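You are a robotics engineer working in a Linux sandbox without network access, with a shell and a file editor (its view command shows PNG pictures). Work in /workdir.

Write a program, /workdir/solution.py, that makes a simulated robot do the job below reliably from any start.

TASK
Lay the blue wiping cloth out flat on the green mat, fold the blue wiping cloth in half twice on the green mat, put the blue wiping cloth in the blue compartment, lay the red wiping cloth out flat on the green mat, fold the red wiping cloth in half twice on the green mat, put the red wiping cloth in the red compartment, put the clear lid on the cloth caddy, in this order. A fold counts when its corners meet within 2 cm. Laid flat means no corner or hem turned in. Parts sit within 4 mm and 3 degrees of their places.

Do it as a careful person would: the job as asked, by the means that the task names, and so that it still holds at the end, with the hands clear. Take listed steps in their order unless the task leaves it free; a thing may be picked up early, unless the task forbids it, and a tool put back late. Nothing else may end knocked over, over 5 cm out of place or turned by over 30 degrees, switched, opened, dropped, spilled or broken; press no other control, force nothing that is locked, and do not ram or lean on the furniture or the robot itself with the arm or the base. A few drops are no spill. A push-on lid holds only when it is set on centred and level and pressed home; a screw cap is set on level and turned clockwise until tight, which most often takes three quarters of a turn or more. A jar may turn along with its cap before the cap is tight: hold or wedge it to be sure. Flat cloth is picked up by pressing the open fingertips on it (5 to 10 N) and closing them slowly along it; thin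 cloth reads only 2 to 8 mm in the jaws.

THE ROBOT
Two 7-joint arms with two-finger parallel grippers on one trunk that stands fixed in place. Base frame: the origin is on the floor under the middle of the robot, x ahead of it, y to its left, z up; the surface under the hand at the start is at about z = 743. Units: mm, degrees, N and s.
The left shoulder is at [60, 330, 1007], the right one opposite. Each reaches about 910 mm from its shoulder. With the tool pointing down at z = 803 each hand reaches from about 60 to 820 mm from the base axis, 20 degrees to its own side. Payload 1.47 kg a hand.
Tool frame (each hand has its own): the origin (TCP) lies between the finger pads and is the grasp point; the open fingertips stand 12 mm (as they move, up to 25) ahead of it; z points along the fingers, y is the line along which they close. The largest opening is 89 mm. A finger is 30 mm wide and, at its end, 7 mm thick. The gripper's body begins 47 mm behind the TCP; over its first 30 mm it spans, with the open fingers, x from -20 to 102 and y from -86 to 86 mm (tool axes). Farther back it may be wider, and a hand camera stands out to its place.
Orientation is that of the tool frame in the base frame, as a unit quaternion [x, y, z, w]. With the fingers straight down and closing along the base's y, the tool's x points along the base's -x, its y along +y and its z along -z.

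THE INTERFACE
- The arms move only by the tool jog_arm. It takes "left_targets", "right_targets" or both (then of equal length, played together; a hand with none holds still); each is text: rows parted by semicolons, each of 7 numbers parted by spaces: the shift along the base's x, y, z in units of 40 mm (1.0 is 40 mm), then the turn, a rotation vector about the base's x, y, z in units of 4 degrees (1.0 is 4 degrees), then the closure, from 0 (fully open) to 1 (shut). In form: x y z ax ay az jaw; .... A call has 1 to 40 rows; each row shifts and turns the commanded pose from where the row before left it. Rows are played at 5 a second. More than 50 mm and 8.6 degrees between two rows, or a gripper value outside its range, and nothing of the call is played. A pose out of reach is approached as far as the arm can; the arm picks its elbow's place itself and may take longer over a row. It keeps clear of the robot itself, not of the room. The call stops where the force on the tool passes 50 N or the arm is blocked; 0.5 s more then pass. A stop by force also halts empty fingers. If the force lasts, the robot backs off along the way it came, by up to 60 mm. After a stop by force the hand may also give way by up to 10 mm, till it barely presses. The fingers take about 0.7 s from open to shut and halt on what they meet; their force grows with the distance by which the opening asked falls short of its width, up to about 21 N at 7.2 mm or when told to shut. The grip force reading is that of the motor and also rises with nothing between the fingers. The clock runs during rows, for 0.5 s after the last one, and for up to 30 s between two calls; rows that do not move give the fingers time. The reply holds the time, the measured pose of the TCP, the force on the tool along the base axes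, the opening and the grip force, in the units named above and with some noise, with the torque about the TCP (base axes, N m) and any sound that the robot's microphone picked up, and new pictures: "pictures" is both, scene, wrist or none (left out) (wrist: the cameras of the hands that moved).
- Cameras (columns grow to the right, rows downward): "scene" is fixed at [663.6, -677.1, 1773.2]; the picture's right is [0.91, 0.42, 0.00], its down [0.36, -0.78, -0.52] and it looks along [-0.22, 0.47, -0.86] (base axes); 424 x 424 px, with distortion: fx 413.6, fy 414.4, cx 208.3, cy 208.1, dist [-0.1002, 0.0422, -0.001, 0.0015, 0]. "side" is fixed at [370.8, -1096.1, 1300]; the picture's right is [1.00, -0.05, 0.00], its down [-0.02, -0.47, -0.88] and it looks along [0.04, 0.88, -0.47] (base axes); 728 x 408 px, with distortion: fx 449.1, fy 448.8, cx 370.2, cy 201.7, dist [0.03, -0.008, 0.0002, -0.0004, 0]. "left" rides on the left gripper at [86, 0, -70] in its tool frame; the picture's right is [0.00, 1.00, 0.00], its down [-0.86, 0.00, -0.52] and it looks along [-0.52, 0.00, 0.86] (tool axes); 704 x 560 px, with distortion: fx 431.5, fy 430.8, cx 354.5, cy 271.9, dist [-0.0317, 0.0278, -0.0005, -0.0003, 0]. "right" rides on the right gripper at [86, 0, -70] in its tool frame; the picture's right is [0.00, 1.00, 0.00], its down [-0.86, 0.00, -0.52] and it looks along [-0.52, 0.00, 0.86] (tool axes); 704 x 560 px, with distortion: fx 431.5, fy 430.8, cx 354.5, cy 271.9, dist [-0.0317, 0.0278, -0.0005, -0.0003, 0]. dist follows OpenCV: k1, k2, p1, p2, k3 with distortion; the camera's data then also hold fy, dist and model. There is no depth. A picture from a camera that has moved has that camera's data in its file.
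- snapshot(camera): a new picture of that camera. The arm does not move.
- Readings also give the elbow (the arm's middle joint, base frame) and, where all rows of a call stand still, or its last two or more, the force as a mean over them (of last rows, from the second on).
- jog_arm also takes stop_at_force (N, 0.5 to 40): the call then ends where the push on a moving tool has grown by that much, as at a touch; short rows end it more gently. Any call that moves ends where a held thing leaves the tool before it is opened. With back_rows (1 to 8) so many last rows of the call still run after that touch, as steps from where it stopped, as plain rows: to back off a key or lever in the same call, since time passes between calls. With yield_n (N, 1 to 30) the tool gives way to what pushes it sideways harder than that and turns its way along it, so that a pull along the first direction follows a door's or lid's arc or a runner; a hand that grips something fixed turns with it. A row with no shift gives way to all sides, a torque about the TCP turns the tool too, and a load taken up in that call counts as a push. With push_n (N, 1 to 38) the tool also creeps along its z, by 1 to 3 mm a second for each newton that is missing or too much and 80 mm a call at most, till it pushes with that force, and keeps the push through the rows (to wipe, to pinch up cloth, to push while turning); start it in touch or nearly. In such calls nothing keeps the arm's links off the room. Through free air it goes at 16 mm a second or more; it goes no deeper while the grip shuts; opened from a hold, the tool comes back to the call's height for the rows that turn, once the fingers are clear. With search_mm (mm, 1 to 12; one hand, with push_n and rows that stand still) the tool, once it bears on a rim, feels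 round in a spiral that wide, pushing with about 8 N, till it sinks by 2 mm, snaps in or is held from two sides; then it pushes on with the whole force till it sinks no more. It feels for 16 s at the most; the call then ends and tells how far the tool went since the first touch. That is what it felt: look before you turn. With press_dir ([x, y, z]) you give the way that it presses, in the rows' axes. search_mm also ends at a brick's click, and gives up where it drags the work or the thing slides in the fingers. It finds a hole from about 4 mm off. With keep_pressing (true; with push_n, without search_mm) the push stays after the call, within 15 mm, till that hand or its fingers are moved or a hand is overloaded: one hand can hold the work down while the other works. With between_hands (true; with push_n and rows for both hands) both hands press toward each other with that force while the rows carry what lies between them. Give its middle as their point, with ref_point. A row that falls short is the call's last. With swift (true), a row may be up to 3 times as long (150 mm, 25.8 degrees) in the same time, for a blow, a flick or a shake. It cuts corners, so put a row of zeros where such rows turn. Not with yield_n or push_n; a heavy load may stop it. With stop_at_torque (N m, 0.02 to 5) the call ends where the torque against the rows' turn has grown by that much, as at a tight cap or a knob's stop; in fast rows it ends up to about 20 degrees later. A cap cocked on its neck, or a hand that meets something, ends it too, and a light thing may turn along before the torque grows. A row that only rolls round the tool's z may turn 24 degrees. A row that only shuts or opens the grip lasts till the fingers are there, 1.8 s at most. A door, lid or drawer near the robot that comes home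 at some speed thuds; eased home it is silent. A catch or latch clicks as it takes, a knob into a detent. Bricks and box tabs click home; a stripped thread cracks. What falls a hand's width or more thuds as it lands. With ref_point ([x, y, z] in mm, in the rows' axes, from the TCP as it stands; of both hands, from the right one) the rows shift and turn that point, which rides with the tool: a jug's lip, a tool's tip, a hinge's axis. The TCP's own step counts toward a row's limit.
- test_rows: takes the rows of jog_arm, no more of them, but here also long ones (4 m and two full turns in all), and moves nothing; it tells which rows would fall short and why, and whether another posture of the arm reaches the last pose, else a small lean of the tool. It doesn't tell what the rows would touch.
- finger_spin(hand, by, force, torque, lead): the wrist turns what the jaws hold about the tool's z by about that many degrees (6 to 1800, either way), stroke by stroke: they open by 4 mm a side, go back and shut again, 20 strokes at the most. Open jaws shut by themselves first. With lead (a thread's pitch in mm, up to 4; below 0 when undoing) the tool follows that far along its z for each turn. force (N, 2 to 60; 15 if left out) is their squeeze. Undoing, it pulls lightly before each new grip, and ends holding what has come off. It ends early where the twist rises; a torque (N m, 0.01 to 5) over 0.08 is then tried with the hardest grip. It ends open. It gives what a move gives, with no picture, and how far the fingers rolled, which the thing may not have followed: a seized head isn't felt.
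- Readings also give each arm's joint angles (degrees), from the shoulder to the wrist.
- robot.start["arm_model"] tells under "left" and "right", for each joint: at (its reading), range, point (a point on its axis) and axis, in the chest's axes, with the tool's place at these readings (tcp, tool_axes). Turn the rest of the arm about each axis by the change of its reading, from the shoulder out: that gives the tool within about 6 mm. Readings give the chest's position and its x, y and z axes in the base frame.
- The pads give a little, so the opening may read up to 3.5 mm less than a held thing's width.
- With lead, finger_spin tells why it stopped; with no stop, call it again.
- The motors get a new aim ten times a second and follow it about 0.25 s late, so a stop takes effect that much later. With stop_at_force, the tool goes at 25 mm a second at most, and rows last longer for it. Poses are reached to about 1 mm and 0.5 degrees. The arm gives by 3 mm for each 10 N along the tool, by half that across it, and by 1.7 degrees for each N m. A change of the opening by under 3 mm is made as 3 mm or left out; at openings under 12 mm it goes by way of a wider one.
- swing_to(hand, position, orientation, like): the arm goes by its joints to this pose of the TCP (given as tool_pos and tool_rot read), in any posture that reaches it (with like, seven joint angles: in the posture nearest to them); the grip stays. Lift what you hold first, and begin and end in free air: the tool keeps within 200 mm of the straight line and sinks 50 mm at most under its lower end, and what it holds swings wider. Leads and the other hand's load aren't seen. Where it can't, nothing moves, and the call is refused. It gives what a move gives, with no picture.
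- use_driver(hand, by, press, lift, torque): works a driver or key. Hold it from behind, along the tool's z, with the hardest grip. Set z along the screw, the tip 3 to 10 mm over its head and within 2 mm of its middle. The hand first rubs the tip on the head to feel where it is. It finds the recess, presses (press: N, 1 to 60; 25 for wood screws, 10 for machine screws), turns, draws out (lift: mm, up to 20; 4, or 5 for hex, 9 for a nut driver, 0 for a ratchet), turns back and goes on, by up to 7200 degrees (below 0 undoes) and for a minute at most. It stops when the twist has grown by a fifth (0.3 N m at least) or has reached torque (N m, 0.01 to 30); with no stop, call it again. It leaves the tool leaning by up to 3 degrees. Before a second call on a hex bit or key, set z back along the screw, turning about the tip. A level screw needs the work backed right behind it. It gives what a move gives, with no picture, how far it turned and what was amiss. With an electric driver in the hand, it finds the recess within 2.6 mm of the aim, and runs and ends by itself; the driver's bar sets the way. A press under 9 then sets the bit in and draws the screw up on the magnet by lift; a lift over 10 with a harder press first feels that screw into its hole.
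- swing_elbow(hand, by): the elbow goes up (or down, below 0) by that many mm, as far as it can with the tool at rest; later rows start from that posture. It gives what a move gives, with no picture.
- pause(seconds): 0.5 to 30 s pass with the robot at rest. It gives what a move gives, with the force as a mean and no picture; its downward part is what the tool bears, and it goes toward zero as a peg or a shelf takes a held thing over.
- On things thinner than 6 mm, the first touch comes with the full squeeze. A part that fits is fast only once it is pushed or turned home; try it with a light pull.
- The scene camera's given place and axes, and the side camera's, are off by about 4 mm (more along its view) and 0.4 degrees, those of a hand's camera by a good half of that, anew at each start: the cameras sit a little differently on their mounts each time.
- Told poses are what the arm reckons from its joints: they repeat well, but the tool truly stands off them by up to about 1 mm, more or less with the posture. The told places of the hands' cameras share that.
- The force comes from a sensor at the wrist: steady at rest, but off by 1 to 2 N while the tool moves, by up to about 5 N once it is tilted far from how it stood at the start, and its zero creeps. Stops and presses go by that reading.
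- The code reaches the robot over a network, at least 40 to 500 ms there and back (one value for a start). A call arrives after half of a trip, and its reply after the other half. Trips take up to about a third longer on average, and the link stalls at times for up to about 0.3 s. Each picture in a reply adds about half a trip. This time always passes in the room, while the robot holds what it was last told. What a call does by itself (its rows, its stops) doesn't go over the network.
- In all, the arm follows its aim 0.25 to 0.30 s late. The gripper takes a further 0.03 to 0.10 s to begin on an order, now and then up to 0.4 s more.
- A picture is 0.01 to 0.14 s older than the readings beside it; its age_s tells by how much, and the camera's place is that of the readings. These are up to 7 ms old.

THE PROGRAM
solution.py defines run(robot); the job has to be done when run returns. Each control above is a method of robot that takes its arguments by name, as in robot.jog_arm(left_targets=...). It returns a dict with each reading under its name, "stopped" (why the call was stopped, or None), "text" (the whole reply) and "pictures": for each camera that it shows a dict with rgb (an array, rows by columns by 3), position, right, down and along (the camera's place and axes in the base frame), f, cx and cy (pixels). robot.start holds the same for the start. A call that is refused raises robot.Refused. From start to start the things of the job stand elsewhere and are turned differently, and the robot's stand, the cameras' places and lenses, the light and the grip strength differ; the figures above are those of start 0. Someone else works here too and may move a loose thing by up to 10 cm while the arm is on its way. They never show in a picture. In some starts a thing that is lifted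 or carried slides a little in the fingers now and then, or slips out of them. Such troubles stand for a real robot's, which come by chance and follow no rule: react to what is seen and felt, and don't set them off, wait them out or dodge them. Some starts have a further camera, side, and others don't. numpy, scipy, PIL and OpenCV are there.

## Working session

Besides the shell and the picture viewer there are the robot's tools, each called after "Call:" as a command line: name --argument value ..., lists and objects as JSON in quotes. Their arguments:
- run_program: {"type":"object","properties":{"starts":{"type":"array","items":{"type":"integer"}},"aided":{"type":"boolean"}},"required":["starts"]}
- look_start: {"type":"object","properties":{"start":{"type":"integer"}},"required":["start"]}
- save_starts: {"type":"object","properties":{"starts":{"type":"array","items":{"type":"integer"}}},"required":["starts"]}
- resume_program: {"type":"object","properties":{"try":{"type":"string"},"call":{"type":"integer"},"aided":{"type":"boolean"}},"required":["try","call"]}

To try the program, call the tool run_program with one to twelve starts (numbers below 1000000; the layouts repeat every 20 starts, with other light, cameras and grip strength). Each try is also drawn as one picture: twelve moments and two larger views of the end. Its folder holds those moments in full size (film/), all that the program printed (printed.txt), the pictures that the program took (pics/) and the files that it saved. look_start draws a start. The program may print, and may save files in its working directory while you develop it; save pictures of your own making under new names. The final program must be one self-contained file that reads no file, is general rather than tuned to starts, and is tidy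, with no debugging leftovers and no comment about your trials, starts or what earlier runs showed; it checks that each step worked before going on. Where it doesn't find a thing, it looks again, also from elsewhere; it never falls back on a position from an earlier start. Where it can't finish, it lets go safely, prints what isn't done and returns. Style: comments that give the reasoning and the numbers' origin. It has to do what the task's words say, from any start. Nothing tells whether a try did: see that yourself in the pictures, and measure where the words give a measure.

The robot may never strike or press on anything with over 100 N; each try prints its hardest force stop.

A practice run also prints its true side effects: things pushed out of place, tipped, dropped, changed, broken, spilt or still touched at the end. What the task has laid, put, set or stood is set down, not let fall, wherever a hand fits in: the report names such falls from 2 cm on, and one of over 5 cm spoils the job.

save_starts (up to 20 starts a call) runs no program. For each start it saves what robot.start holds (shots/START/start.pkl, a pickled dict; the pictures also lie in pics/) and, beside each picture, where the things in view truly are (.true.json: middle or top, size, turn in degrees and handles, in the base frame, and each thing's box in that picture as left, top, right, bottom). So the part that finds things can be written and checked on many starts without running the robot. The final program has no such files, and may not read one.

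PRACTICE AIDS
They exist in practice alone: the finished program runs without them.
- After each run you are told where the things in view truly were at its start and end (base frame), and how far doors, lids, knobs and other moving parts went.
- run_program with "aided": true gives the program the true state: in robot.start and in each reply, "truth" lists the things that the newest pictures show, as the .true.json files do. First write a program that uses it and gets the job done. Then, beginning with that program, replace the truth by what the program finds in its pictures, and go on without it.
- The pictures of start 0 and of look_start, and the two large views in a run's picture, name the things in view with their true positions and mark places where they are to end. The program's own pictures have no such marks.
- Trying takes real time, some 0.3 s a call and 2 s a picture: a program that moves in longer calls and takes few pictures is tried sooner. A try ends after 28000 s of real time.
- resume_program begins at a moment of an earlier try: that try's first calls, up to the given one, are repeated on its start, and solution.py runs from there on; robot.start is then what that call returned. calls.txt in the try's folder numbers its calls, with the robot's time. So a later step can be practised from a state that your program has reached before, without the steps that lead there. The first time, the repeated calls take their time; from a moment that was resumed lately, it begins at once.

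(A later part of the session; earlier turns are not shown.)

Call:
run_program --starts '[72,73,74,75,76,77,78,79,40,41,42,43]' --aided true

```text
start 72: the program ran to its end; ended at 594 s after 244 calls; force stops 0; side effects: wiper red is still touched; picture: runs/076_start72/film.png
truly, at the start (base frame, mm): blue wiping cloth middle [376.0, 362.0, 759.0], its own corners [[345.0, 463.0, 741.0], [336.0, 367.0, 741.0], [344.0, 269.0, 744.0], [462.0, 399.0, 741.0]], 30% lying open; green mat top [439.0, 145.0, 743.0], turned -90.0 degrees; blue compartment top [343.0, -160.0, 744.0], turned -90.0 degrees; red wiping cloth middle [606.0, 490.0, 761.0], its own corners [[511.0, 478.0, 768.0], [571.0, 472.0, 741.0], [582.0, 427.0, 772.0], [568.0, 595.0, 741.0]], 26% lying open; red compartment top [524.0, -160.0, 744.0], turned -90.0 degrees; clear lid middle [499.0, -418.0, 758.0], turned -88.0 degrees; cloth caddy middle [434.0, -160.0, 765.0], turned -90.0 degrees
truly, at the end (base frame, mm): blue wiping cloth middle [340.0, -169.0, 752.0], its own corners [[262.0, -113.0, 747.0], [280.0, -102.0, 763.0], [281.0, -113.0, 756.0], [274.0, -128.0, 745.0]], 26% lying open; green mat top [439.0, 145.0, 743.0], turned -90.0 degrees; blue compartment top [343.0, -160.0, 744.0], turned -90.0 degrees; red wiping cloth middle [340.0, 391.0, 752.0], its own corners [[370.0, 430.0, 741.0], [357.0, 557.0, 741.0], [356.0, 371.0, 741.0], [245.0, 227.0, 754.0]], 48% lying open; red compartment top [524.0, -160.0, 744.0], turned -90.0 degrees; clear lid middle [499.0, -418.0, 758.0], turned -88.0 degrees; cloth caddy middle [434.0, -160.0, 765.0], turned -90.0 degrees

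start 73: the program ran to its end; ended at 551 s after 234 calls; force stops 0; side effects: wiper blue is still touched; picture: runs/076_start73/film.png
truly, at the start (base frame, mm): blue wiping cloth middle [333.0, 325.0, 760.0], its own corners [[310.0, 419.0, 741.0], [305.0, 341.0, 741.0], [290.0, 253.0, 752.0], [418.0, 352.0, 741.0]], 27% lying open; green mat top [439.0, 45.0, 743.0], turned -90.0 degrees; blue compartment top [343.0, -260.0, 744.0], turned -90.0 degrees; red wiping cloth middle [623.0, 329.0, 759.0], its own corners [[552.0, 368.0, 750.0], [603.0, 338.0, 741.0], [581.0, 277.0, 758.0], [660.0, 434.0, 741.0]], 29% lying open; red compartment top [524.0, -260.0, 744.0], turned -90.0 degrees; clear lid middle [474.0, -488.0, 758.0], turned -97.0 degrees; cloth caddy middle [434.0, -260.0, 765.0], turned -90.0 degrees
truly, at the end (base frame, mm): blue wiping cloth middle [449.0, 116.0, 1014.0], its own corners [[384.0, 137.0, 899.0], [440.0, 84.0, 1126.0], [435.0, 68.0, 1102.0], [382.0, 140.0, 933.0]], 12% lying open; green mat top [439.0, 45.0, 743.0], turned -90.0 degrees; blue compartment top [343.0, -260.0, 744.0], turned -90.0 degrees; red wiping cloth middle [623.0, 329.0, 759.0], its own corners [[552.0, 368.0, 750.0], [603.0, 338.0, 741.0], [581.0, 277.0, 758.0], [660.0, 434.0, 741.0]], 29% lying open; red compartment top [524.0, -260.0, 744.0], turned -90.0 degrees; clear lid middle [474.0, -488.0, 758.0], turned -97.0 degrees; cloth caddy middle [434.0, -260.0, 765.0], turned -90.0 degrees

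start 74: the program ran to its end; ended at 540 s after 219 calls; force stops 0; side effects: wiper blue is still touched; picture: runs/076_start74/film.png
truly, at the start (base frame, mm): blue wiping cloth middle [375.0, 321.0, 758.0], its own corners [[356.0, 419.0, 743.0], [332.0, 329.0, 741.0], [325.0, 242.0, 741.0], [456.0, 350.0, 741.0]], 27% lying open; green mat top [439.0, -5.0, 743.0], turned -90.0 degrees; blue compartment top [343.0, -310.0, 744.0], turned -90.0 degrees; red wiping cloth middle [627.0, 303.0, 760.0], its own corners [[535.0, 335.0, 751.0], [612.0, 301.0, 742.0], [619.0, 247.0, 761.0], [636.0, 404.0, 741.0]], 26% lying open; red compartment top [524.0, -310.0, 744.0], turned -90.0 degrees; clear lid middle [523.0, -559.0, 758.0], turned -83.0 degrees; cloth caddy middle [434.0, -310.0, 765.0], turned -90.0 degrees
truly, at the end (base frame, mm): blue wiping cloth middle [346.0, 210.0, 752.0], its own corners [[376.0, 39.0, 753.0], [332.0, 237.0, 741.0], [335.0, 368.0, 741.0], [351.0, 231.0, 741.0]], 36% lying open; green mat top [439.0, -5.0, 743.0], turned -90.0 degrees; blue compartment top [343.0, -310.0, 744.0], turned -90.0 degrees; red wiping cloth middle [627.0, 303.0, 760.0], its own corners [[535.0, 335.0, 751.0], [612.0, 301.0, 742.0], [619.0, 247.0, 761.0], [636.0, 404.0, 741.0]], 26% lying open; red compartment top [524.0, -310.0, 744.0], turned -90.0 degrees; clear lid middle [523.0, -559.0, 758.0], turned -83.0 degrees; cloth caddy middle [434.0, -310.0, 765.0], turned -90.0 degrees

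start 75: the program ran to its end; ended at 585 s after 243 calls; force stops 0; side effects: wiper red is still touched; picture: runs/076_start75/film.png
truly, at the start (base frame, mm): blue wiping cloth middle [325.0, 379.0, 758.0], its own corners [[262.0, 475.0, 741.0], [302.0, 383.0, 741.0], [345.0, 272.0, 741.0], [403.0, 447.0, 744.0]], 32% lying open; green mat top [489.0, 95.0, 743.0], turned -90.0 degrees; blue compartment top [394.0, -210.0, 744.0], turned -90.0 degrees; red wiping cloth middle [627.0, 399.0, 760.0], its own corners [[541.0, 434.0, 758.0], [605.0, 409.0, 741.0], [594.0, 339.0, 741.0], [683.0, 490.0, 741.0]], 25% lying open; red compartment top [575.0, -210.0, 744.0], turned -90.0 degrees; clear lid middle [525.0, -470.0, 758.0], turned -90.0 degrees; cloth caddy middle [484.0, -210.0, 765.0], turned -90.0 degrees
truly, at the end (base frame, mm): blue wiping cloth middle [392.0, -214.0, 751.0], its own corners [[321.0, -154.0, 747.0], [330.0, -152.0, 745.0], [333.0, -174.0, 768.0], [318.0, -162.0, 763.0]], 25% lying open; green mat top [489.0, 95.0, 743.0], turned -90.0 degrees; blue compartment top [394.0, -210.0, 744.0], turned -90.0 degrees; red wiping cloth middle [411.0, 309.0, 754.0], its own corners [[422.0, 290.0, 741.0], [505.0, 175.0, 759.0], [414.0, 308.0, 744.0], [447.0, 429.0, 756.0]], 34% lying open; red compartment top [575.0, -210.0, 744.0], turned -90.0 degrees; clear lid middle [525.0, -470.0, 758.0], turned -90.0 degrees; cloth caddy middle [484.0, -210.0, 765.0], turned -90.0 degrees

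start 76: the program ran to its end; ended at 570 s after 244 calls; force stops 0; side effects: none; picture: runs/076_start76/film.png
truly, at the start (base frame, mm): blue wiping cloth middle [390.0, 420.0, 757.0], its own corners [[317.0, 509.0, 741.0], [359.0, 420.0, 741.0], [389.0, 343.0, 741.0], [464.0, 494.0, 743.0]], 29% lying open; green mat top [489.0, 95.0, 743.0], turned -90.0 degrees; blue compartment top [393.0, -210.0, 744.0], turned -90.0 degrees; red wiping cloth middle [713.0, 399.0, 761.0], its own corners [[624.0, 394.0, 752.0], [681.0, 401.0, 741.0], [689.0, 332.0, 744.0], [736.0, 514.0, 741.0]], 24% lying open; red compartment top [574.0, -210.0, 744.0], turned -90.0 degrees; clear lid middle [560.0, -444.0, 758.0], turned 82.0 degrees; cloth caddy middle [484.0, -210.0, 765.0], turned -90.0 degrees
truly, at the end (base frame, mm): blue wiping cloth middle [447.0, 164.0, 748.0], its own corners [[379.0, 225.0, 744.0], [410.0, 181.0, 745.0], [387.0, 228.0, 757.0], [379.0, 232.0, 744.0]], 27% lying open; green mat top [489.0, 95.0, 743.0], turned -90.0 degrees; blue compartment top [393.0, -210.0, 744.0], turned -90.0 degrees; red wiping cloth middle [713.0, 399.0, 761.0], its own corners [[624.0, 394.0, 752.0], [681.0, 401.0, 741.0], [689.0, 332.0, 744.0], [736.0, 514.0, 741.0]], 24% lying open; red compartment top [574.0, -210.0, 744.0], turned -90.0 degrees; clear lid middle [560.0, -444.0, 758.0], turned 82.0 degrees; cloth caddy middle [484.0, -210.0, 765.0], turned -90.0 degrees

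start 77: the program ran to its end; ended at 634 s after 234 calls; force stops 0; side effects: wiper red is still touched; picture: runs/076_start77/film.png
truly, at the start (base frame, mm): blue wiping cloth middle [405.0, 321.0, 760.0], its own corners [[373.0, 414.0, 741.0], [381.0, 323.0, 741.0], [357.0, 247.0, 753.0], [505.0, 359.0, 742.0]], 28% lying open; green mat top [489.0, 95.0, 743.0], turned -90.0 degrees; blue compartment top [393.0, -210.0, 744.0], turned -90.0 degrees; red wiping cloth middle [690.0, 369.0, 758.0], its own corners [[602.0, 394.0, 756.0], [668.0, 354.0, 741.0], [662.0, 307.0, 744.0], [713.0, 465.0, 741.0]], 24% lying open; red compartment top [574.0, -210.0, 744.0], turned -90.0 degrees; clear lid middle [540.0, -446.0, 758.0], turned 99.0 degrees; cloth caddy middle [484.0, -210.0, 765.0], turned -90.0 degrees
truly, at the end (base frame, mm): blue wiping cloth middle [389.0, -233.0, 751.0], its own corners [[317.0, -193.0, 745.0], [310.0, -173.0, 751.0], [312.0, -181.0, 754.0], [330.0, -181.0, 745.0]], 25% lying open; green mat top [489.0, 95.0, 743.0], turned -90.0 degrees; blue compartment top [393.0, -210.0, 744.0], turned -90.0 degrees; red wiping cloth middle [448.0, 155.0, 747.0], its own corners [[384.0, 230.0, 756.0], [396.0, 218.0, 768.0], [393.0, 211.0, 744.0], [386.0, 214.0, 746.0]], 27% lying open; red compartment top [574.0, -210.0, 744.0], turned -90.0 degrees; clear lid middle [540.0, -446.0, 758.0], turned 99.0 degrees; cloth caddy middle [484.0, -210.0, 765.0], turned -90.0 degrees

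start 78: the program ran to its end; ended at 562 s after 242 calls; force stops 0; side effects: none; picture: runs/076_start78/film.png
truly, at the start (base frame, mm): blue wiping cloth middle [370.0, 269.0, 760.0], its own corners [[350.0, 374.0, 741.0], [355.0, 271.0, 741.0], [321.0, 217.0, 741.0], [471.0, 305.0, 743.0]], 28% lying open; green mat top [489.0, -5.0, 743.0], turned -90.0 degrees; blue compartment top [393.0, -310.0, 744.0], turned -90.0 degrees; red wiping cloth middle [699.0, 309.0, 760.0], its own corners [[618.0, 362.0, 774.0], [673.0, 319.0, 741.0], [656.0, 252.0, 748.0], [759.0, 389.0, 741.0]], 27% lying open; red compartment top [574.0, -310.0, 744.0], turned -90.0 degrees; clear lid middle [614.0, -548.0, 758.0], turned -97.0 degrees; cloth caddy middle [484.0, -310.0, 765.0], turned -90.0 degrees
truly, at the end (base frame, mm): blue wiping cloth middle [394.0, -318.0, 753.0], its own corners [[325.0, -262.0, 745.0], [330.0, -265.0, 758.0], [337.0, -264.0, 751.0], [357.0, -257.0, 745.0]], 22% lying open; green mat top [489.0, -5.0, 743.0], turned -90.0 degrees; blue compartment top [393.0, -310.0, 744.0], turned -90.0 degrees; red wiping cloth middle [577.0, -315.0, 753.0], its own corners [[522.0, -241.0, 747.0], [543.0, -282.0, 761.0], [521.0, -238.0, 746.0], [513.0, -262.0, 747.0]], 24% lying open; red compartment top [574.0, -310.0, 744.0], turned -90.0 degrees; clear lid middle [485.0, -310.0, 801.0], turned -90.0 degrees; cloth caddy middle [484.0, -310.0, 765.0], turned -90.0 degrees

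start 79: the program ran to its end; ended at 552 s after 241 calls; force stops 0; side effects: none; picture: runs/076_start79/film.png
truly, at the start (base frame, mm): blue wiping cloth middle [351.0, 221.0, 759.0], its own corners [[334.0, 325.0, 741.0], [318.0, 223.0, 741.0], [297.0, 175.0, 742.0], [459.0, 231.0, 742.0]], 27% lying open; green mat top [489.0, -5.0, 743.0], turned -90.0 degrees; blue compartment top [393.0, -310.0, 744.0], turned -90.0 degrees; red wiping cloth middle [662.0, 308.0, 758.0], its own corners [[592.0, 370.0, 762.0], [645.0, 312.0, 741.0], [617.0, 254.0, 757.0], [711.0, 404.0, 741.0]], 28% lying open; red compartment top [574.0, -310.0, 744.0], turned -90.0 degrees; clear lid middle [492.0, -539.0, 758.0], turned 83.0 degrees; cloth caddy middle [484.0, -310.0, 765.0], turned -90.0 degrees
truly, at the end (base frame, mm): blue wiping cloth middle [391.0, -325.0, 752.0], its own corners [[317.0, -267.0, 749.0], [332.0, -278.0, 745.0], [320.0, -283.0, 746.0], [317.0, -258.0, 756.0]], 24% lying open; green mat top [489.0, -5.0, 743.0], turned -90.0 degrees; blue compartment top [393.0, -310.0, 744.0], turned -90.0 degrees; red wiping cloth middle [473.0, -15.0, 748.0], its own corners [[337.0, 114.0, 746.0], [568.0, 73.0, 744.0], [595.0, -139.0, 751.0], [340.0, -114.0, 744.0]], 80% lying open; red compartment top [574.0, -310.0, 744.0], turned -90.0 degrees; clear lid middle [492.0, -539.0, 758.0], turned 83.0 degrees; cloth caddy middle [484.0, -310.0, 765.0], turned -90.0 degrees

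start 40: the program ran to its end; ended at 566 s after 234 calls; force stops 0; side effects: wiper red is still touched; picture: runs/076_start40/film.png
truly, at the start (base frame, mm): blue wiping cloth middle [359.0, 297.0, 758.0], its own corners [[318.0, 390.0, 741.0], [330.0, 300.0, 741.0], [330.0, 194.0, 744.0], [427.0, 345.0, 742.0]], 29% lying open; green mat top [439.0, 45.0, 743.0], turned -90.0 degrees; blue compartment top [343.0, -260.0, 744.0], turned -90.0 degrees; red wiping cloth middle [624.0, 358.0, 760.0], its own corners [[542.0, 401.0, 756.0], [606.0, 356.0, 743.0], [594.0, 309.0, 741.0], [680.0, 435.0, 741.0]], 25% lying open; red compartment top [524.0, -260.0, 744.0], turned -90.0 degrees; clear lid middle [522.0, -513.0, 758.0], turned -87.0 degrees; cloth caddy middle [434.0, -260.0, 765.0], turned -90.0 degrees
truly, at the end (base frame, mm): blue wiping cloth middle [342.0, -268.0, 750.0], its own corners [[283.0, -196.0, 753.0], [278.0, -218.0, 763.0], [276.0, -200.0, 747.0], [278.0, -208.0, 752.0]], 25% lying open; green mat top [439.0, 45.0, 743.0], turned -90.0 degrees; blue compartment top [343.0, -260.0, 744.0], turned -90.0 degrees; red wiping cloth middle [353.0, 223.0, 755.0], its own corners [[282.0, 202.0, 744.0], [375.0, 63.0, 748.0], [366.0, 226.0, 756.0], [343.0, 348.0, 741.0]], 29% lying open; red compartment top [524.0, -260.0, 744.0], turned -90.0 degrees; clear lid middle [522.0, -513.0, 758.0], turned -87.0 degrees; cloth caddy middle [434.0, -260.0, 765.0], turned -90.0 degrees

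start 41: the program ran to its end; ended at 611 s after 249 calls; force stops 0; side effects: wiper blue is still touched; picture: runs/076_start41/film.png
truly, at the start (base frame, mm): blue wiping cloth middle [406.0, 331.0, 759.0], its own corners [[426.0, 430.0, 741.0], [394.0, 341.0, 741.0], [334.0, 267.0, 741.0], [490.0, 344.0, 743.0]], 27% lying open; green mat top [489.0, 45.0, 743.0], turned -90.0 degrees; blue compartment top [393.0, -260.0, 744.0], turned -90.0 degrees; red wiping cloth middle [675.0, 355.0, 761.0], its own corners [[596.0, 407.0, 753.0], [653.0, 348.0, 742.0], [639.0, 307.0, 741.0], [724.0, 436.0, 741.0]], 23% lying open; red compartment top [574.0, -260.0, 744.0], turned -90.0 degrees; clear lid middle [556.0, -461.0, 758.0], turned -90.0 degrees; cloth caddy middle [484.0, -260.0, 765.0], turned -90.0 degrees
truly, at the end (base frame, mm): blue wiping cloth middle [197.0, 35.0, 890.0], its own corners [[199.0, 171.0, 983.0], [197.0, -96.0, 980.0], [227.0, -99.0, 762.0], [190.0, 156.0, 764.0]], 13% lying open; green mat top [489.0, 45.0, 743.0], turned -90.0 degrees; blue compartment top [393.0, -260.0, 744.0], turned -90.0 degrees; red wiping cloth middle [675.0, 355.0, 761.0], its own corners [[596.0, 407.0, 753.0], [653.0, 348.0, 742.0], [639.0, 307.0, 741.0], [724.0, 436.0, 741.0]], 23% lying open; red compartment top [574.0, -260.0, 744.0], turned -90.0 degrees; clear lid middle [556.0, -461.0, 758.0], turned -90.0 degrees; cloth caddy middle [484.0, -260.0, 765.0], turned -90.0 degrees

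start 42: the program ran to its end; ended at 566 s after 233 calls; force stops 0; side effects: wiper red is still touched; picture: runs/076_start42/film.png
truly, at the start (base frame, mm): blue wiping cloth middle [317.0, 279.0, 758.0], its own corners [[283.0, 380.0, 743.0], [291.0, 293.0, 741.0], [276.0, 185.0, 744.0], [418.0, 328.0, 742.0]], 30% lying open; green mat top [439.0, 45.0, 743.0], turned -90.0 degrees; blue compartment top [343.0, -260.0, 744.0], turned -90.0 degrees; red wiping cloth middle [605.0, 362.0, 760.0], its own corners [[525.0, 429.0, 749.0], [582.0, 366.0, 741.0], [586.0, 322.0, 747.0], [673.0, 443.0, 741.0]], 28% lying open; red compartment top [524.0, -260.0, 744.0], turned -90.0 degrees; clear lid middle [533.0, -492.0, 758.0], turned -95.0 degrees; cloth caddy middle [434.0, -260.0, 765.0], turned -90.0 degrees
truly, at the end (base frame, mm): blue wiping cloth middle [342.0, -260.0, 750.0], its own corners [[278.0, -192.0, 745.0], [277.0, -207.0, 760.0], [282.0, -194.0, 761.0], [278.0, -192.0, 747.0]], 25% lying open; green mat top [439.0, 45.0, 743.0], turned -90.0 degrees; blue compartment top [343.0, -260.0, 744.0], turned -90.0 degrees; red wiping cloth middle [350.0, 184.0, 754.0], its own corners [[379.0, 96.0, 747.0], [360.0, 184.0, 790.0], [351.0, 173.0, 761.0], [330.0, 130.0, 752.0]], 21% lying open; red compartment top [524.0, -260.0, 744.0], turned -90.0 degrees; clear lid middle [533.0, -492.0, 758.0], turned -95.0 degrees; cloth caddy middle [434.0, -260.0, 765.0], turned -90.0 degrees

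start 43: the program ran to its end; ended at 518 s after 216 calls; force stops 0; side effects: none; picture: runs/076_start43/film.png
truly, at the start (base frame, mm): blue wiping cloth middle [280.0, 179.0, 758.0], its own corners [[286.0, 290.0, 741.0], [258.0, 182.0, 741.0], [214.0, 115.0, 741.0], [388.0, 185.0, 743.0]], 30% lying open; green mat top [439.0, -55.0, 743.0], turned -90.0 degrees; blue compartment top [344.0, -360.0, 744.0], turned -90.0 degrees; red wiping cloth middle [579.0, 225.0, 759.0], its own corners [[477.0, 246.0, 757.0], [551.0, 223.0, 741.0], [566.0, 167.0, 746.0], [604.0, 342.0, 741.0]], 32% lying open; red compartment top [525.0, -360.0, 744.0], turned -90.0 degrees; clear lid middle [418.0, -593.0, 758.0], turned -91.0 degrees; cloth caddy middle [434.0, -360.0, 765.0], turned -90.0 degrees
truly, at the end (base frame, mm): blue wiping cloth middle [344.0, -366.0, 750.0], its own corners [[275.0, -307.0, 747.0], [281.0, -295.0, 754.0], [277.0, -308.0, 754.0], [283.0, -294.0, 745.0]], 24% lying open; green mat top [439.0, -55.0, 743.0], turned -90.0 degrees; blue compartment top [344.0, -360.0, 744.0], turned -90.0 degrees; red wiping cloth middle [521.0, -370.0, 751.0], its own corners [[454.0, -320.0, 751.0], [449.0, -304.0, 754.0], [449.0, -318.0, 747.0], [461.0, -314.0, 745.0]], 26% lying open; red compartment top [525.0, -360.0, 744.0], turned -90.0 degrees; clear lid middle [435.0, -359.0, 801.0], turned -90.0 degrees; cloth caddy middle [434.0, -360.0, 765.0], turned -90.0 degrees
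```

```bash
cd /workdir; python3 /tmp/f2c.py 076 | cut -c1-130
```

```text
start40 b 18   strip 1-2   9   7 -13  4-3   7   4  -6  Bmv  -7  28
      fold 1-2  11   6  -8 | 3-B   2  -1   4 | 4-B -10 -22  18 | 3D  37 2D  30
      stow 1-2   1   4  -7 | 3-B  10   1   6 | 4-B -10 -31  -8 | 3D  39 2D  37  w [8.0]
start40 b 29   strip 1-2  -7  10 -12  4-3   2   2 -10  Bmv  -4 -10
      fold 1-2  -9   3  -1 | 3-B  -4  16  -2 | 4-B  -8  -6  12 | 3D  27 2D  23
      stow 1-2  -2   8  -5 | 3-B   6   8   4 | 4-B   1 -14  14 | 3D  25 2D  23  w [10.0]
start42 b 14   strip 1-2   2   1  -3  4-3   5   1  -2  Bmv  -4   4
      fold 1-2   2   2  -1 | 3-B   4   6  14 | 4-B   3  -4  14 | 3D  16 2D  10
      stow 1-2   0   0  -2 | 3-B   4  -2  15 | 4-B  -1 -15  14 | 3D  21 2D  15  w [10.4]
start43 b 14   strip 1-2   4  -1  -1  4-3   1  -3  -1  Bmv   0  -4
      fold 1-2   2   0  -2 | 3-B  -2  13   6 | 4-B  -2   3   6 | 3D  15 2D  13
      stow 1-2   8  13  -2 | 3-B   2   6   8 | 4-B  -2  -8   8 | 3D  18 2D  15  w [10.4]
start43 r 28   strip 1-2   8  -4  -4  4-3   6  -6   0  Bmv  -9  -6
      fold 1-2   8  -3  -1 | 3-B  -6  26   4 | 4-B   7  18   2 | 3D  29 2D  29
      stow 1-2  12   4  -2 | 3-B  -6  12   8 | 4-B  -1  -4   5 | 3D  18 2D  17  w [6.8]
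start72 b 24   strip 1-2 -21  12  -5  4-3  -1  -4  -1  Bmv -14   8
      fold 1-2 -26   7   0 | 3-B   7  10  11 | 4-B  -2  18  16 | 3D  31 2D  27
      stow 1-2 -12  15   2 | 3-B  13   8  10 | 4-B  12  18  17 | 3D  32 2D  27  w [9.4]
start73 b 15   strip 1-2   4   4  -2  4-3   6   1  -1  Bmv   1  13
      fold 1-2   4   4  -2 | 3-B   6  12  14 | 4-B  20 -29  23 | 3D  44 2D  43
      stow 1-2   8   5  13 | 3-B   3  -2   8 | 4-B   1 -52  12 | 3D  55 2D  55  w [9.7]
start73 b 26   strip 1-2   4   7   0  4-3   6   2   0  Bmv  -8  12
      fold 1-2   5   4   0 | 3-B   4  11  18 | 4-B   4 -17  25 | 3D  31 2D  28
start75 b 12   strip 1-2   5   2  -2  4-3  11   4   0  Bmv  -2   0
      fold 1-2   3   4  -1 | 3-B  -2   5  12 | 4-B   2  -5  14 | 3D  17 2D  11
      stow 1-2   3   6  -2 | 3-B  -2  -9  11 | 4-B  -0 -19  13 | 3D  26 2D  22  w [9.2]
start75 b 32   strip 1-2   8  -2  -1  4-3  51  21   0  Bmv   1  10
      fold 1-2   6  -2  -2 | 3-B -10  -7  12 | 4-B   5  -8  15 | 3D  19 2D  15
      stow 1-2   9   2  -2 | 3-B  -8  -9  17 | 4-B   8 -21  22 | 3D  32 2D  23  w [5.5]
start76 b 16   strip 1-2  14   7  -1  4-3   1   7  -1  Bmv  -8  -0
      fold 1-2  13   8  -2 | 3-B  -6  10  14 | 4-B  60 -91  10 | 3D 121 2D 121
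start76 b 37   strip 1-2 -27  45  -1  4-3  -9  12   7  Bmv  -6   2
      fold 1-2 -31  44  -1 | 3-B  -8  25  12 | 4-B -16  29  -0 | 3D  60 2D  60
start77 b 14   strip 1-2   3   0  -3  4-3   0  17  -1  Bmv  -2  -4
      fold 1-2   2  -1  -1 | 3-B  -2  20   8 | 4-B  10  16   8 | 3D  23 2D  21
      stow 1-2  13  12   0 | 3-B -14  14   6 | 4-B -12   6   9 | 3D  22 2D  22  w [6.8]
start77 r 33   strip 1-2   9  -2  -1  4-3  19  15  -2  Bmv   8  -9
      fold 1-2   6  -2  -2 | 3-B  -6  18  11 | 4-B   6   6  23 | 3D  25 2D  21
start78 b 14   strip 1-2   4  -7  -3  4-3  -7 -17  -1  Bmv  -4  -3
      fold 1-2   1  -5  -3 | 3-B   2  -4  16 | 4-B  10   0  10 | 3D  17 2D  11
      stow 1-2  32   5   0 | 3-B -11  -6  13 | 4-B  -4  -4   6 | 3D  32 2D  32  w [4.5]
start78 r 30   strip 1-2   7  13  -1  4-3  30  15   1  Bmv  -4  -6
      fold 1-2   6  12  -1 | 3-B   5   6  18 | 4-B  30 -22  16 | 3D  42 2D  39
      stow 1-2   8  24  -1 | 3-B   5   9   0 | 4-B  26 -32  14 | 3D  51 2D  49  w [3.8]
start79 b 12   strip 1-2  11   1  -6  4-3   5  -8  -2  Bmv  16   6
      fold 1-2   8  -2  -1 | 3-B  -8  19  10 | 4-B  -1  16  10 | 3D  25 2D  23
      stow 1-2  12   5  -1 | 3-B  -9  22  10 | 4-B  -9  14   4 | 3D  27 2D  25  w [4.8]
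```

```bash
cd /workdir; for d in runs/076_start*; do echo "== ${d##*start} $(grep -m1 PUT $d/log.txt)"; grep "^R \|>> \|gap \|Trouble\|FellShort:\|Error\|^PUT red\|CRASH\|END" $d/log.txt | grep -v "raise \|File" | sed -E 's/^ *([0-9]+)s >> ([a-z_]+).*/[\1 \2]/; s/^R hem +way -?1 [0-9.]+ -> ([0-9.]+) cut ([0-9]+) ?/h\1\/\2/; s/^R smooth +cut0 ([0-9]+) way 0 .* cut ([0-9]+) ?/s\1>\2/; s/^R unfurl +[0-9.]+ -> /u/; s/^R f2.*//; s/^R stow.*//; s/^R f1 +/f1/; s/ +gap/ gap/; s/<run_path>.//' | tr '\n' ' ' | sed 's/, /,/g' | cut -c1-1100; echo; done
```

```text
== 40 PUT blue [441.  44.]
[17 unfurl] u0.28 [48 unfurl] u0.35 [80 unfurl] u0.92 h0.97/5flat [210 fold_first] f1[[9,7,-13],[7,4,-6]] [234 fold_second]   gap 17 True true 38 [273 carry_in]  gap inf False true 39  [298 take_back] [318 unfurl] u0.89 h0.97/7flat [428 fold_first] f1[[-7,10,-12],[2,2,-10]] [451 fold_second]   gap 20 True true 27 [491 carry_in]  gap 20 True true 25  PUT red [441.  44.] [523 unfurl] 

== 41 PUT blue [487.  47.]
[15 unfurl] u0.31 [74 unfurl] Trouble: the left hand holds no cloth [84 recover] [94 unfurl] Trouble: the hands hold the cloth too near together [190 recover] [198 unfurl] u0.3 [278 unfurl] u0.77 h0.82/26 h0.82/16 h0.89/9 h0.94/11flat [451 fold_first] f1[[-12,-7,-4],[21,27,0]] [475 fold_second] Trouble: a hand holds only the upper layer [496 recover] [507 fold_second] Trouble: a hand holds only the upper layer [524 recover] h0.94/13 s13>14 h0.92/11 

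== 42 PUT blue [438.  44.]
[16 unfurl] u0.95 h0.99/5flat [159 fold_first] f1[[2,1,-3],[5,1,-2]] [183 fold_second]   gap 14 True true 16 [225 carry_in]  gap 13 True true 21  PUT red [438.  44.] [259 unfurl] Trouble: the hands would touch each other [351 recover] [362 unfurl] u0.3 [395 unfurl] u0.25 [431 unfurl] u0.32 [464 unfurl] u0.26 [500 unfurl] u0.27 [537 unfurl] 

== 43 PUT blue [437. -53.]
[20 unfurl] u0.81 h0.98/5flat [128 fold_first] f1[[4,-1,-1],[1,-3,-1]] [151 fold_second]   gap 7 True true 15 [184 carry_in]  gap 3 True true 18  PUT red [437. -53.] [224 unfurl] u0.81 h0.94/8 h0.97/7flat [381 fold_first] f1[[8,-4,-4],[-6,6,0]] [404 fold_second]   gap 13 True true 29 [438 carry_in]  gap 20 True true 18  [466 close_caddy] END 

== 72 PUT blue [440. 145.]
[20 unfurl] u0.28 [48 unfurl] u0.39 [77 unfurl] u0.45 [155 unfurl] u0.82 h0.97/13 s13>7flat [260 fold_first] f1[[-22,15,-5],[4,4,-2]] [284 fold_second] Trouble: a hand holds only the upper layer [307 recover] [318 fold_second]   gap 17 True true 31 [356 carry_in]  gap 16 True true 32  PUT red [440. 145.] [388 unfurl] Trouble: stopped in row 34 (left hand): the held thing left the tool; the commanded pose is now the measured one [494 recover] [506 unfurl] u0.33 [567 unfurl] 

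== 73 PUT blue [440.  46.]
[14 unfurl] u0.31 [41 unfurl] u0.93 h0.97/7flat [142 fold_first] f1[[4,4,-2],[6,1,-1]] [165 fold_second]   gap 17 True true 44 [202 carry_in]  gap 32 False true 55  [226 take_back] [244 unfurl] u0.85 h0.98/12 s12>6flat [337 fold_first] f1[[4,7,0],[6,2,0]] [358 fold_second]   gap 27 False true 31 [393 unfurl] u0.51 [456 unfurl] u0.32 [484 unfurl] u0.36 [509 unfurl] u0.35 [539 unfurl] 

== 74 PUT blue [439.  -5.]
[15 unfurl] u0.5 [145 unfurl] u0.82 h0.91/4 h0.9/8 h0.77/10 h0.96/5flat [419 fold_first] f1[[8,-2,-2],[-16,6,0]] [446 fold_second] Trouble: a hand holds only the upper layer [462 recover] h0.52/21 [497 unfurl] 

== 75 PUT blue [491.  96.]
[17 unfurl] u0.94 h0.97/6flat [120 fold_first] f1[[5,2,-2],[11,4,0]] [143 fold_second]   gap 17 True true 17 [176 carry_in]  gap 24 False true 26  [200 take_back] [218 unfurl] u0.34 [247 unfurl] u0.38 [277 unfurl] u0.4 [357 unfurl] u0.93 h0.97/6flat [466 fold_first] f1[[8,-2,-1],[-51,-21,0]] [492 fold_second]   gap 4 True true 19 [532 carry_in]  gap 18 True true 32  PUT red [491.  96.] [561 unfurl] 

== 76 PUT blue [488.  96.]
[16 unfurl] u0.28 [44 unfurl] u0.83 h0.97/6flat [162 fold_first] f1[[14,7,-1],[1,7,-1]] [185 fold_second]   gap inf False true 121 [223 unfurl] u0.24 [255 unfurl] u0.3 [288 unfurl] FellShort: an arm fell short of its way [370 recover] [380 unfurl] u0.41 [409 unfurl] u0.88 h0.96/12 s12>6flat [504 fold_first] f1[[-27,45,-1],[9,-12,-7]] [528 fold_second]   gap 4 True true 60 [567 carry_in] 

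== 77 PUT blue [489.  95.]
[16 unfurl] u0.76 h0.98/5flat [147 fold_first] f1[[4,-1,-4],[-4,-5,-11]] [174 fold_second] Trouble: a hand holds only the upper layer [199 recover] [210 fold_second]   gap 3 True true 23 [248 carry_in]  gap 3 True true 22  PUT red [489.  95.] [283 unfurl] u0.32 [313 unfurl] u0.92 h0.93/22 h0.95/21 h0.95/22 h0.97/14 s14>8 h0.99/8flat [558 fold_first] f1[[9,-2,-1],[19,15,-2]] [585 fold_second]   gap 12 True true 25 [627 carry_in] 

== 78 PUT blue [488.  -6.]
[15 unfurl] u0.88 h0.96/8flat [163 fold_first] f1[[4,-7,-3],[-7,-17,-1]] [187 fold_second]   gap 8 True true 17 [225 carry_in]  gap 3 True true 32  PUT red [488.  -6.] [254 unfurl] u0.41 [280 unfurl] u0.82 h0.93/18 s18>7flat [399 fold_first] f1[[7,13,-1],[29,33,-5]] [421 fold_second] Trouble: a hand holds only the upper layer [439 recover] [448 fold_second]   gap 6 True true 42 [486 carry_in]  gap 19 True true 51  [510 close_caddy] END 

== 79 PUT blue [490.  -6.]
[16 unfurl] u0.93 h0.98/8flat [98 fold_first] f1[[11,1,-6],[5,-8,-2]] [120 fold_second]   gap 11 True true 25 [152 carry_in]  gap 15 True true 27  PUT red [490.  -6.] [180 unfurl] u0.27 [207 unfurl] u0.35 [238 unfurl] u0.74 h0.72/29 h0.55/31 [400 unfurl] u0.78 Trouble: the hands would touch each other [504 recover] h0.8/24 
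```

```bash
cd /workdir; grep -h "  scoop l" runs/076_*/log.txt | sed -E 's/l\([^)]*\)//; s/r\([^)]*\)//' | cut -c1-110; grep -H "  scoop l" runs/076_*/log.txt | cut -c10-17 | tr '\n' ' '; echo; grep "hang l\|pinch l" runs/076_start42/log.txt | tail -14 | cut -c1-120;  grep "hang l\|pinch l" runs/076_start73/log.txt | tail -9 | cut -c1-120; PLAIN=1 python3 dev/show.py 4 330 $(ls runs/076_start42/k_*.pkl | tail -12)
```

```text
251s    scoop w4.8 w3.6 392,-54,37 385,-54,10 400,184,3 390,177,16 0.43
470s    scoop w4.0 w4.0 400,-52,42 382,-55,12 382,178,1 389,168,14 0.44
493s    scoop w4.0 w2.8 386,-56,26 379,173,2 391,181,5 410,-64,1 0.46
521s    scoop w4.0 w2.8 388,-45,16 384,170,2 394,177,5 413,-63,1 0.44
203s    scoop w10.4 w3.3 376,183,1 379,-52,10 375,-52,19 374,182,5 0.44
165s    scoop w12.4 w5.3 372,92,2 378,-143,11 379,-140,7 374,92,1 0.45
419s    scoop w4.8 w4.8 386,-145,1 380,-134,8 368,84,6 377,80,1 0.42
304s    scoop w2.4 w10.1 387,277,1 380,42,13 386,45,11 408,263,5 0.44
333s    scoop w3.5 w10.5 373,277,1 380,49,9 382,52,13 395,266,6 0.44
181s    scoop w4.3 w10.4 380,-55,13 376,180,3 380,184,1 387,-56,10 0.44
374s    scoop w4.3 w8.3 374,-55,22 377,172,1 380,180,1 384,-54,12 0.44
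459s    scoop w2.6 w4.0 393,-142,1 374,-94,9 376,136,3 385,134,1 0.46
155s    scoop w4.3 w3.1 383,-9,25 394,-9,14 381,225,1 376,222,3 0.45
511s    scoop w9.6 w4.0 382,226,2 389,224,1 425,-10,1 381,-3,24 0.43
204s    scoop w8.8 w8.8 390,-12,12 379,224,1 393,231,1 399,-15,3 0.44
546s    scoop w4.5 w3.5 384,224,1 411,178,2 387,-8,14 387,-6,45 0.45
196s    scoop w2.5 w9.3 380,229,4 387,-10,19 388,-8,11 383,229,1 0.44
225s    scoop w4.0 w4.7 381,218,4 385,-2,11 388,-1,10 384,218,1 0.41
604s    scoop w4.7 w3.1 384,-8,17 404,-12,4 389,214,3 382,216,5 0.44
200s    scoop w3.5 w8.0 381,135,5 386,-100,20 393,-109,1 384,130,1 0.46
436s    scoop w2.4 w3.8 391,-97,8 413,-100,3 392,137,2 385,124,3 0.47
466s    scoop w4.5 w3.8 384,-91,15 412,-91,18 395,129,2 388,116,3 0.42
133s    scoop w3.2 w3.5 397,-106,1 397,123,2 386,122,8 392,-95,20 0.44
start40/ start40/ start41/ start41/ start42/ start43/ start43/ start72/ start72/ start73/ start73/ start74/ start75/ start75/ start76/ start76/ start77/ start77/ start77/ start78/ start78/ start78/ start79/ 
     pinch l [400, 42] y137 w3.3 F [(3.9, 2.0)]
340s    hang l(725,145,258)w3.3 r(726,-65,259)w3.0 707,175,232 718,-81,247 726,141,255 719,169,44 0.15
     pinch l [404, 59] y98 w3.7 F [(5.0, 1.7)]
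385s    hang l(347,-117,266)w3.7 340,-104,248 316,-138,88 347,-131,272 297,-122,73 0.11
     pinch l [301, 123] y88 w3.3 F [(8.4, 1.5)]
421s    hang l(348,-116,195)w3.3 309,-44,4 340,-131,229 343,-63,14 344,-136,191 0.1
     pinch l [307, 90] y65 w1.9 F [(5.3, 3.3)]
454s    hang l(348,-115,273)w1.9 320,-90,188 413,-133,19 383,-69,2 321,-93,166 0.13
     pinch l [324, 102] y76 w5.9 F [(3.5, 2.6)]
489s    hang l(348,-116,259)w4.8 364,-38,14 368,-172,205 339,-170,213 353,-84,18 0.12
     pinch l [368, 122] y80 w10.4 F [(5.0, 2.6)]
526s    hang l(350,-116,213)w10.4 354,-92,205 369,-97,7 403,-32,36 354,-138,207 0.1
     pinch l [354, 99] y124 w4.8 F [(8.7, 2.9)]
561s    hang l(350,-116,227)w4.8 409,-86,28 374,-181,187 334,-168,179 353,-47,13 0.15
415s    hang l(351,-115,328)w2.5 341,-90,323 327,-79,73 311,-67,108 344,-137,325 0.12
439s    hang l(727,144,258)w2.5 r(728,-61,258)w2.9 718,173,255 699,-12,79 719,-60,251 722,123,248 0.18
     pinch l [417, 120] y86 w4.0 F [(9.5, 4.0)]
475s    hang l(349,-113,283)w4.0 307,-84,204 361,-155,65 342,-104,82 337,-114,210 0.13
     pinch l [322, 102] y85 w2.2 F [(8.3, 2.8)]
499s    hang l(349,-113,261)w2.2 340,-75,13 362,-168,190 396,-161,135 350,-54,7 0.14
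     pinch l [420, 146] y123 w8.3 F [(6.5, 2.3)]
531s    hang l(351,-113,278)w3.6 387,-188,230 338,-96,20 316,-95,14 388,-172,202 0.12
     pinch l [342, 90] y119 w4.7 F [(6.5, 2.3)]
```

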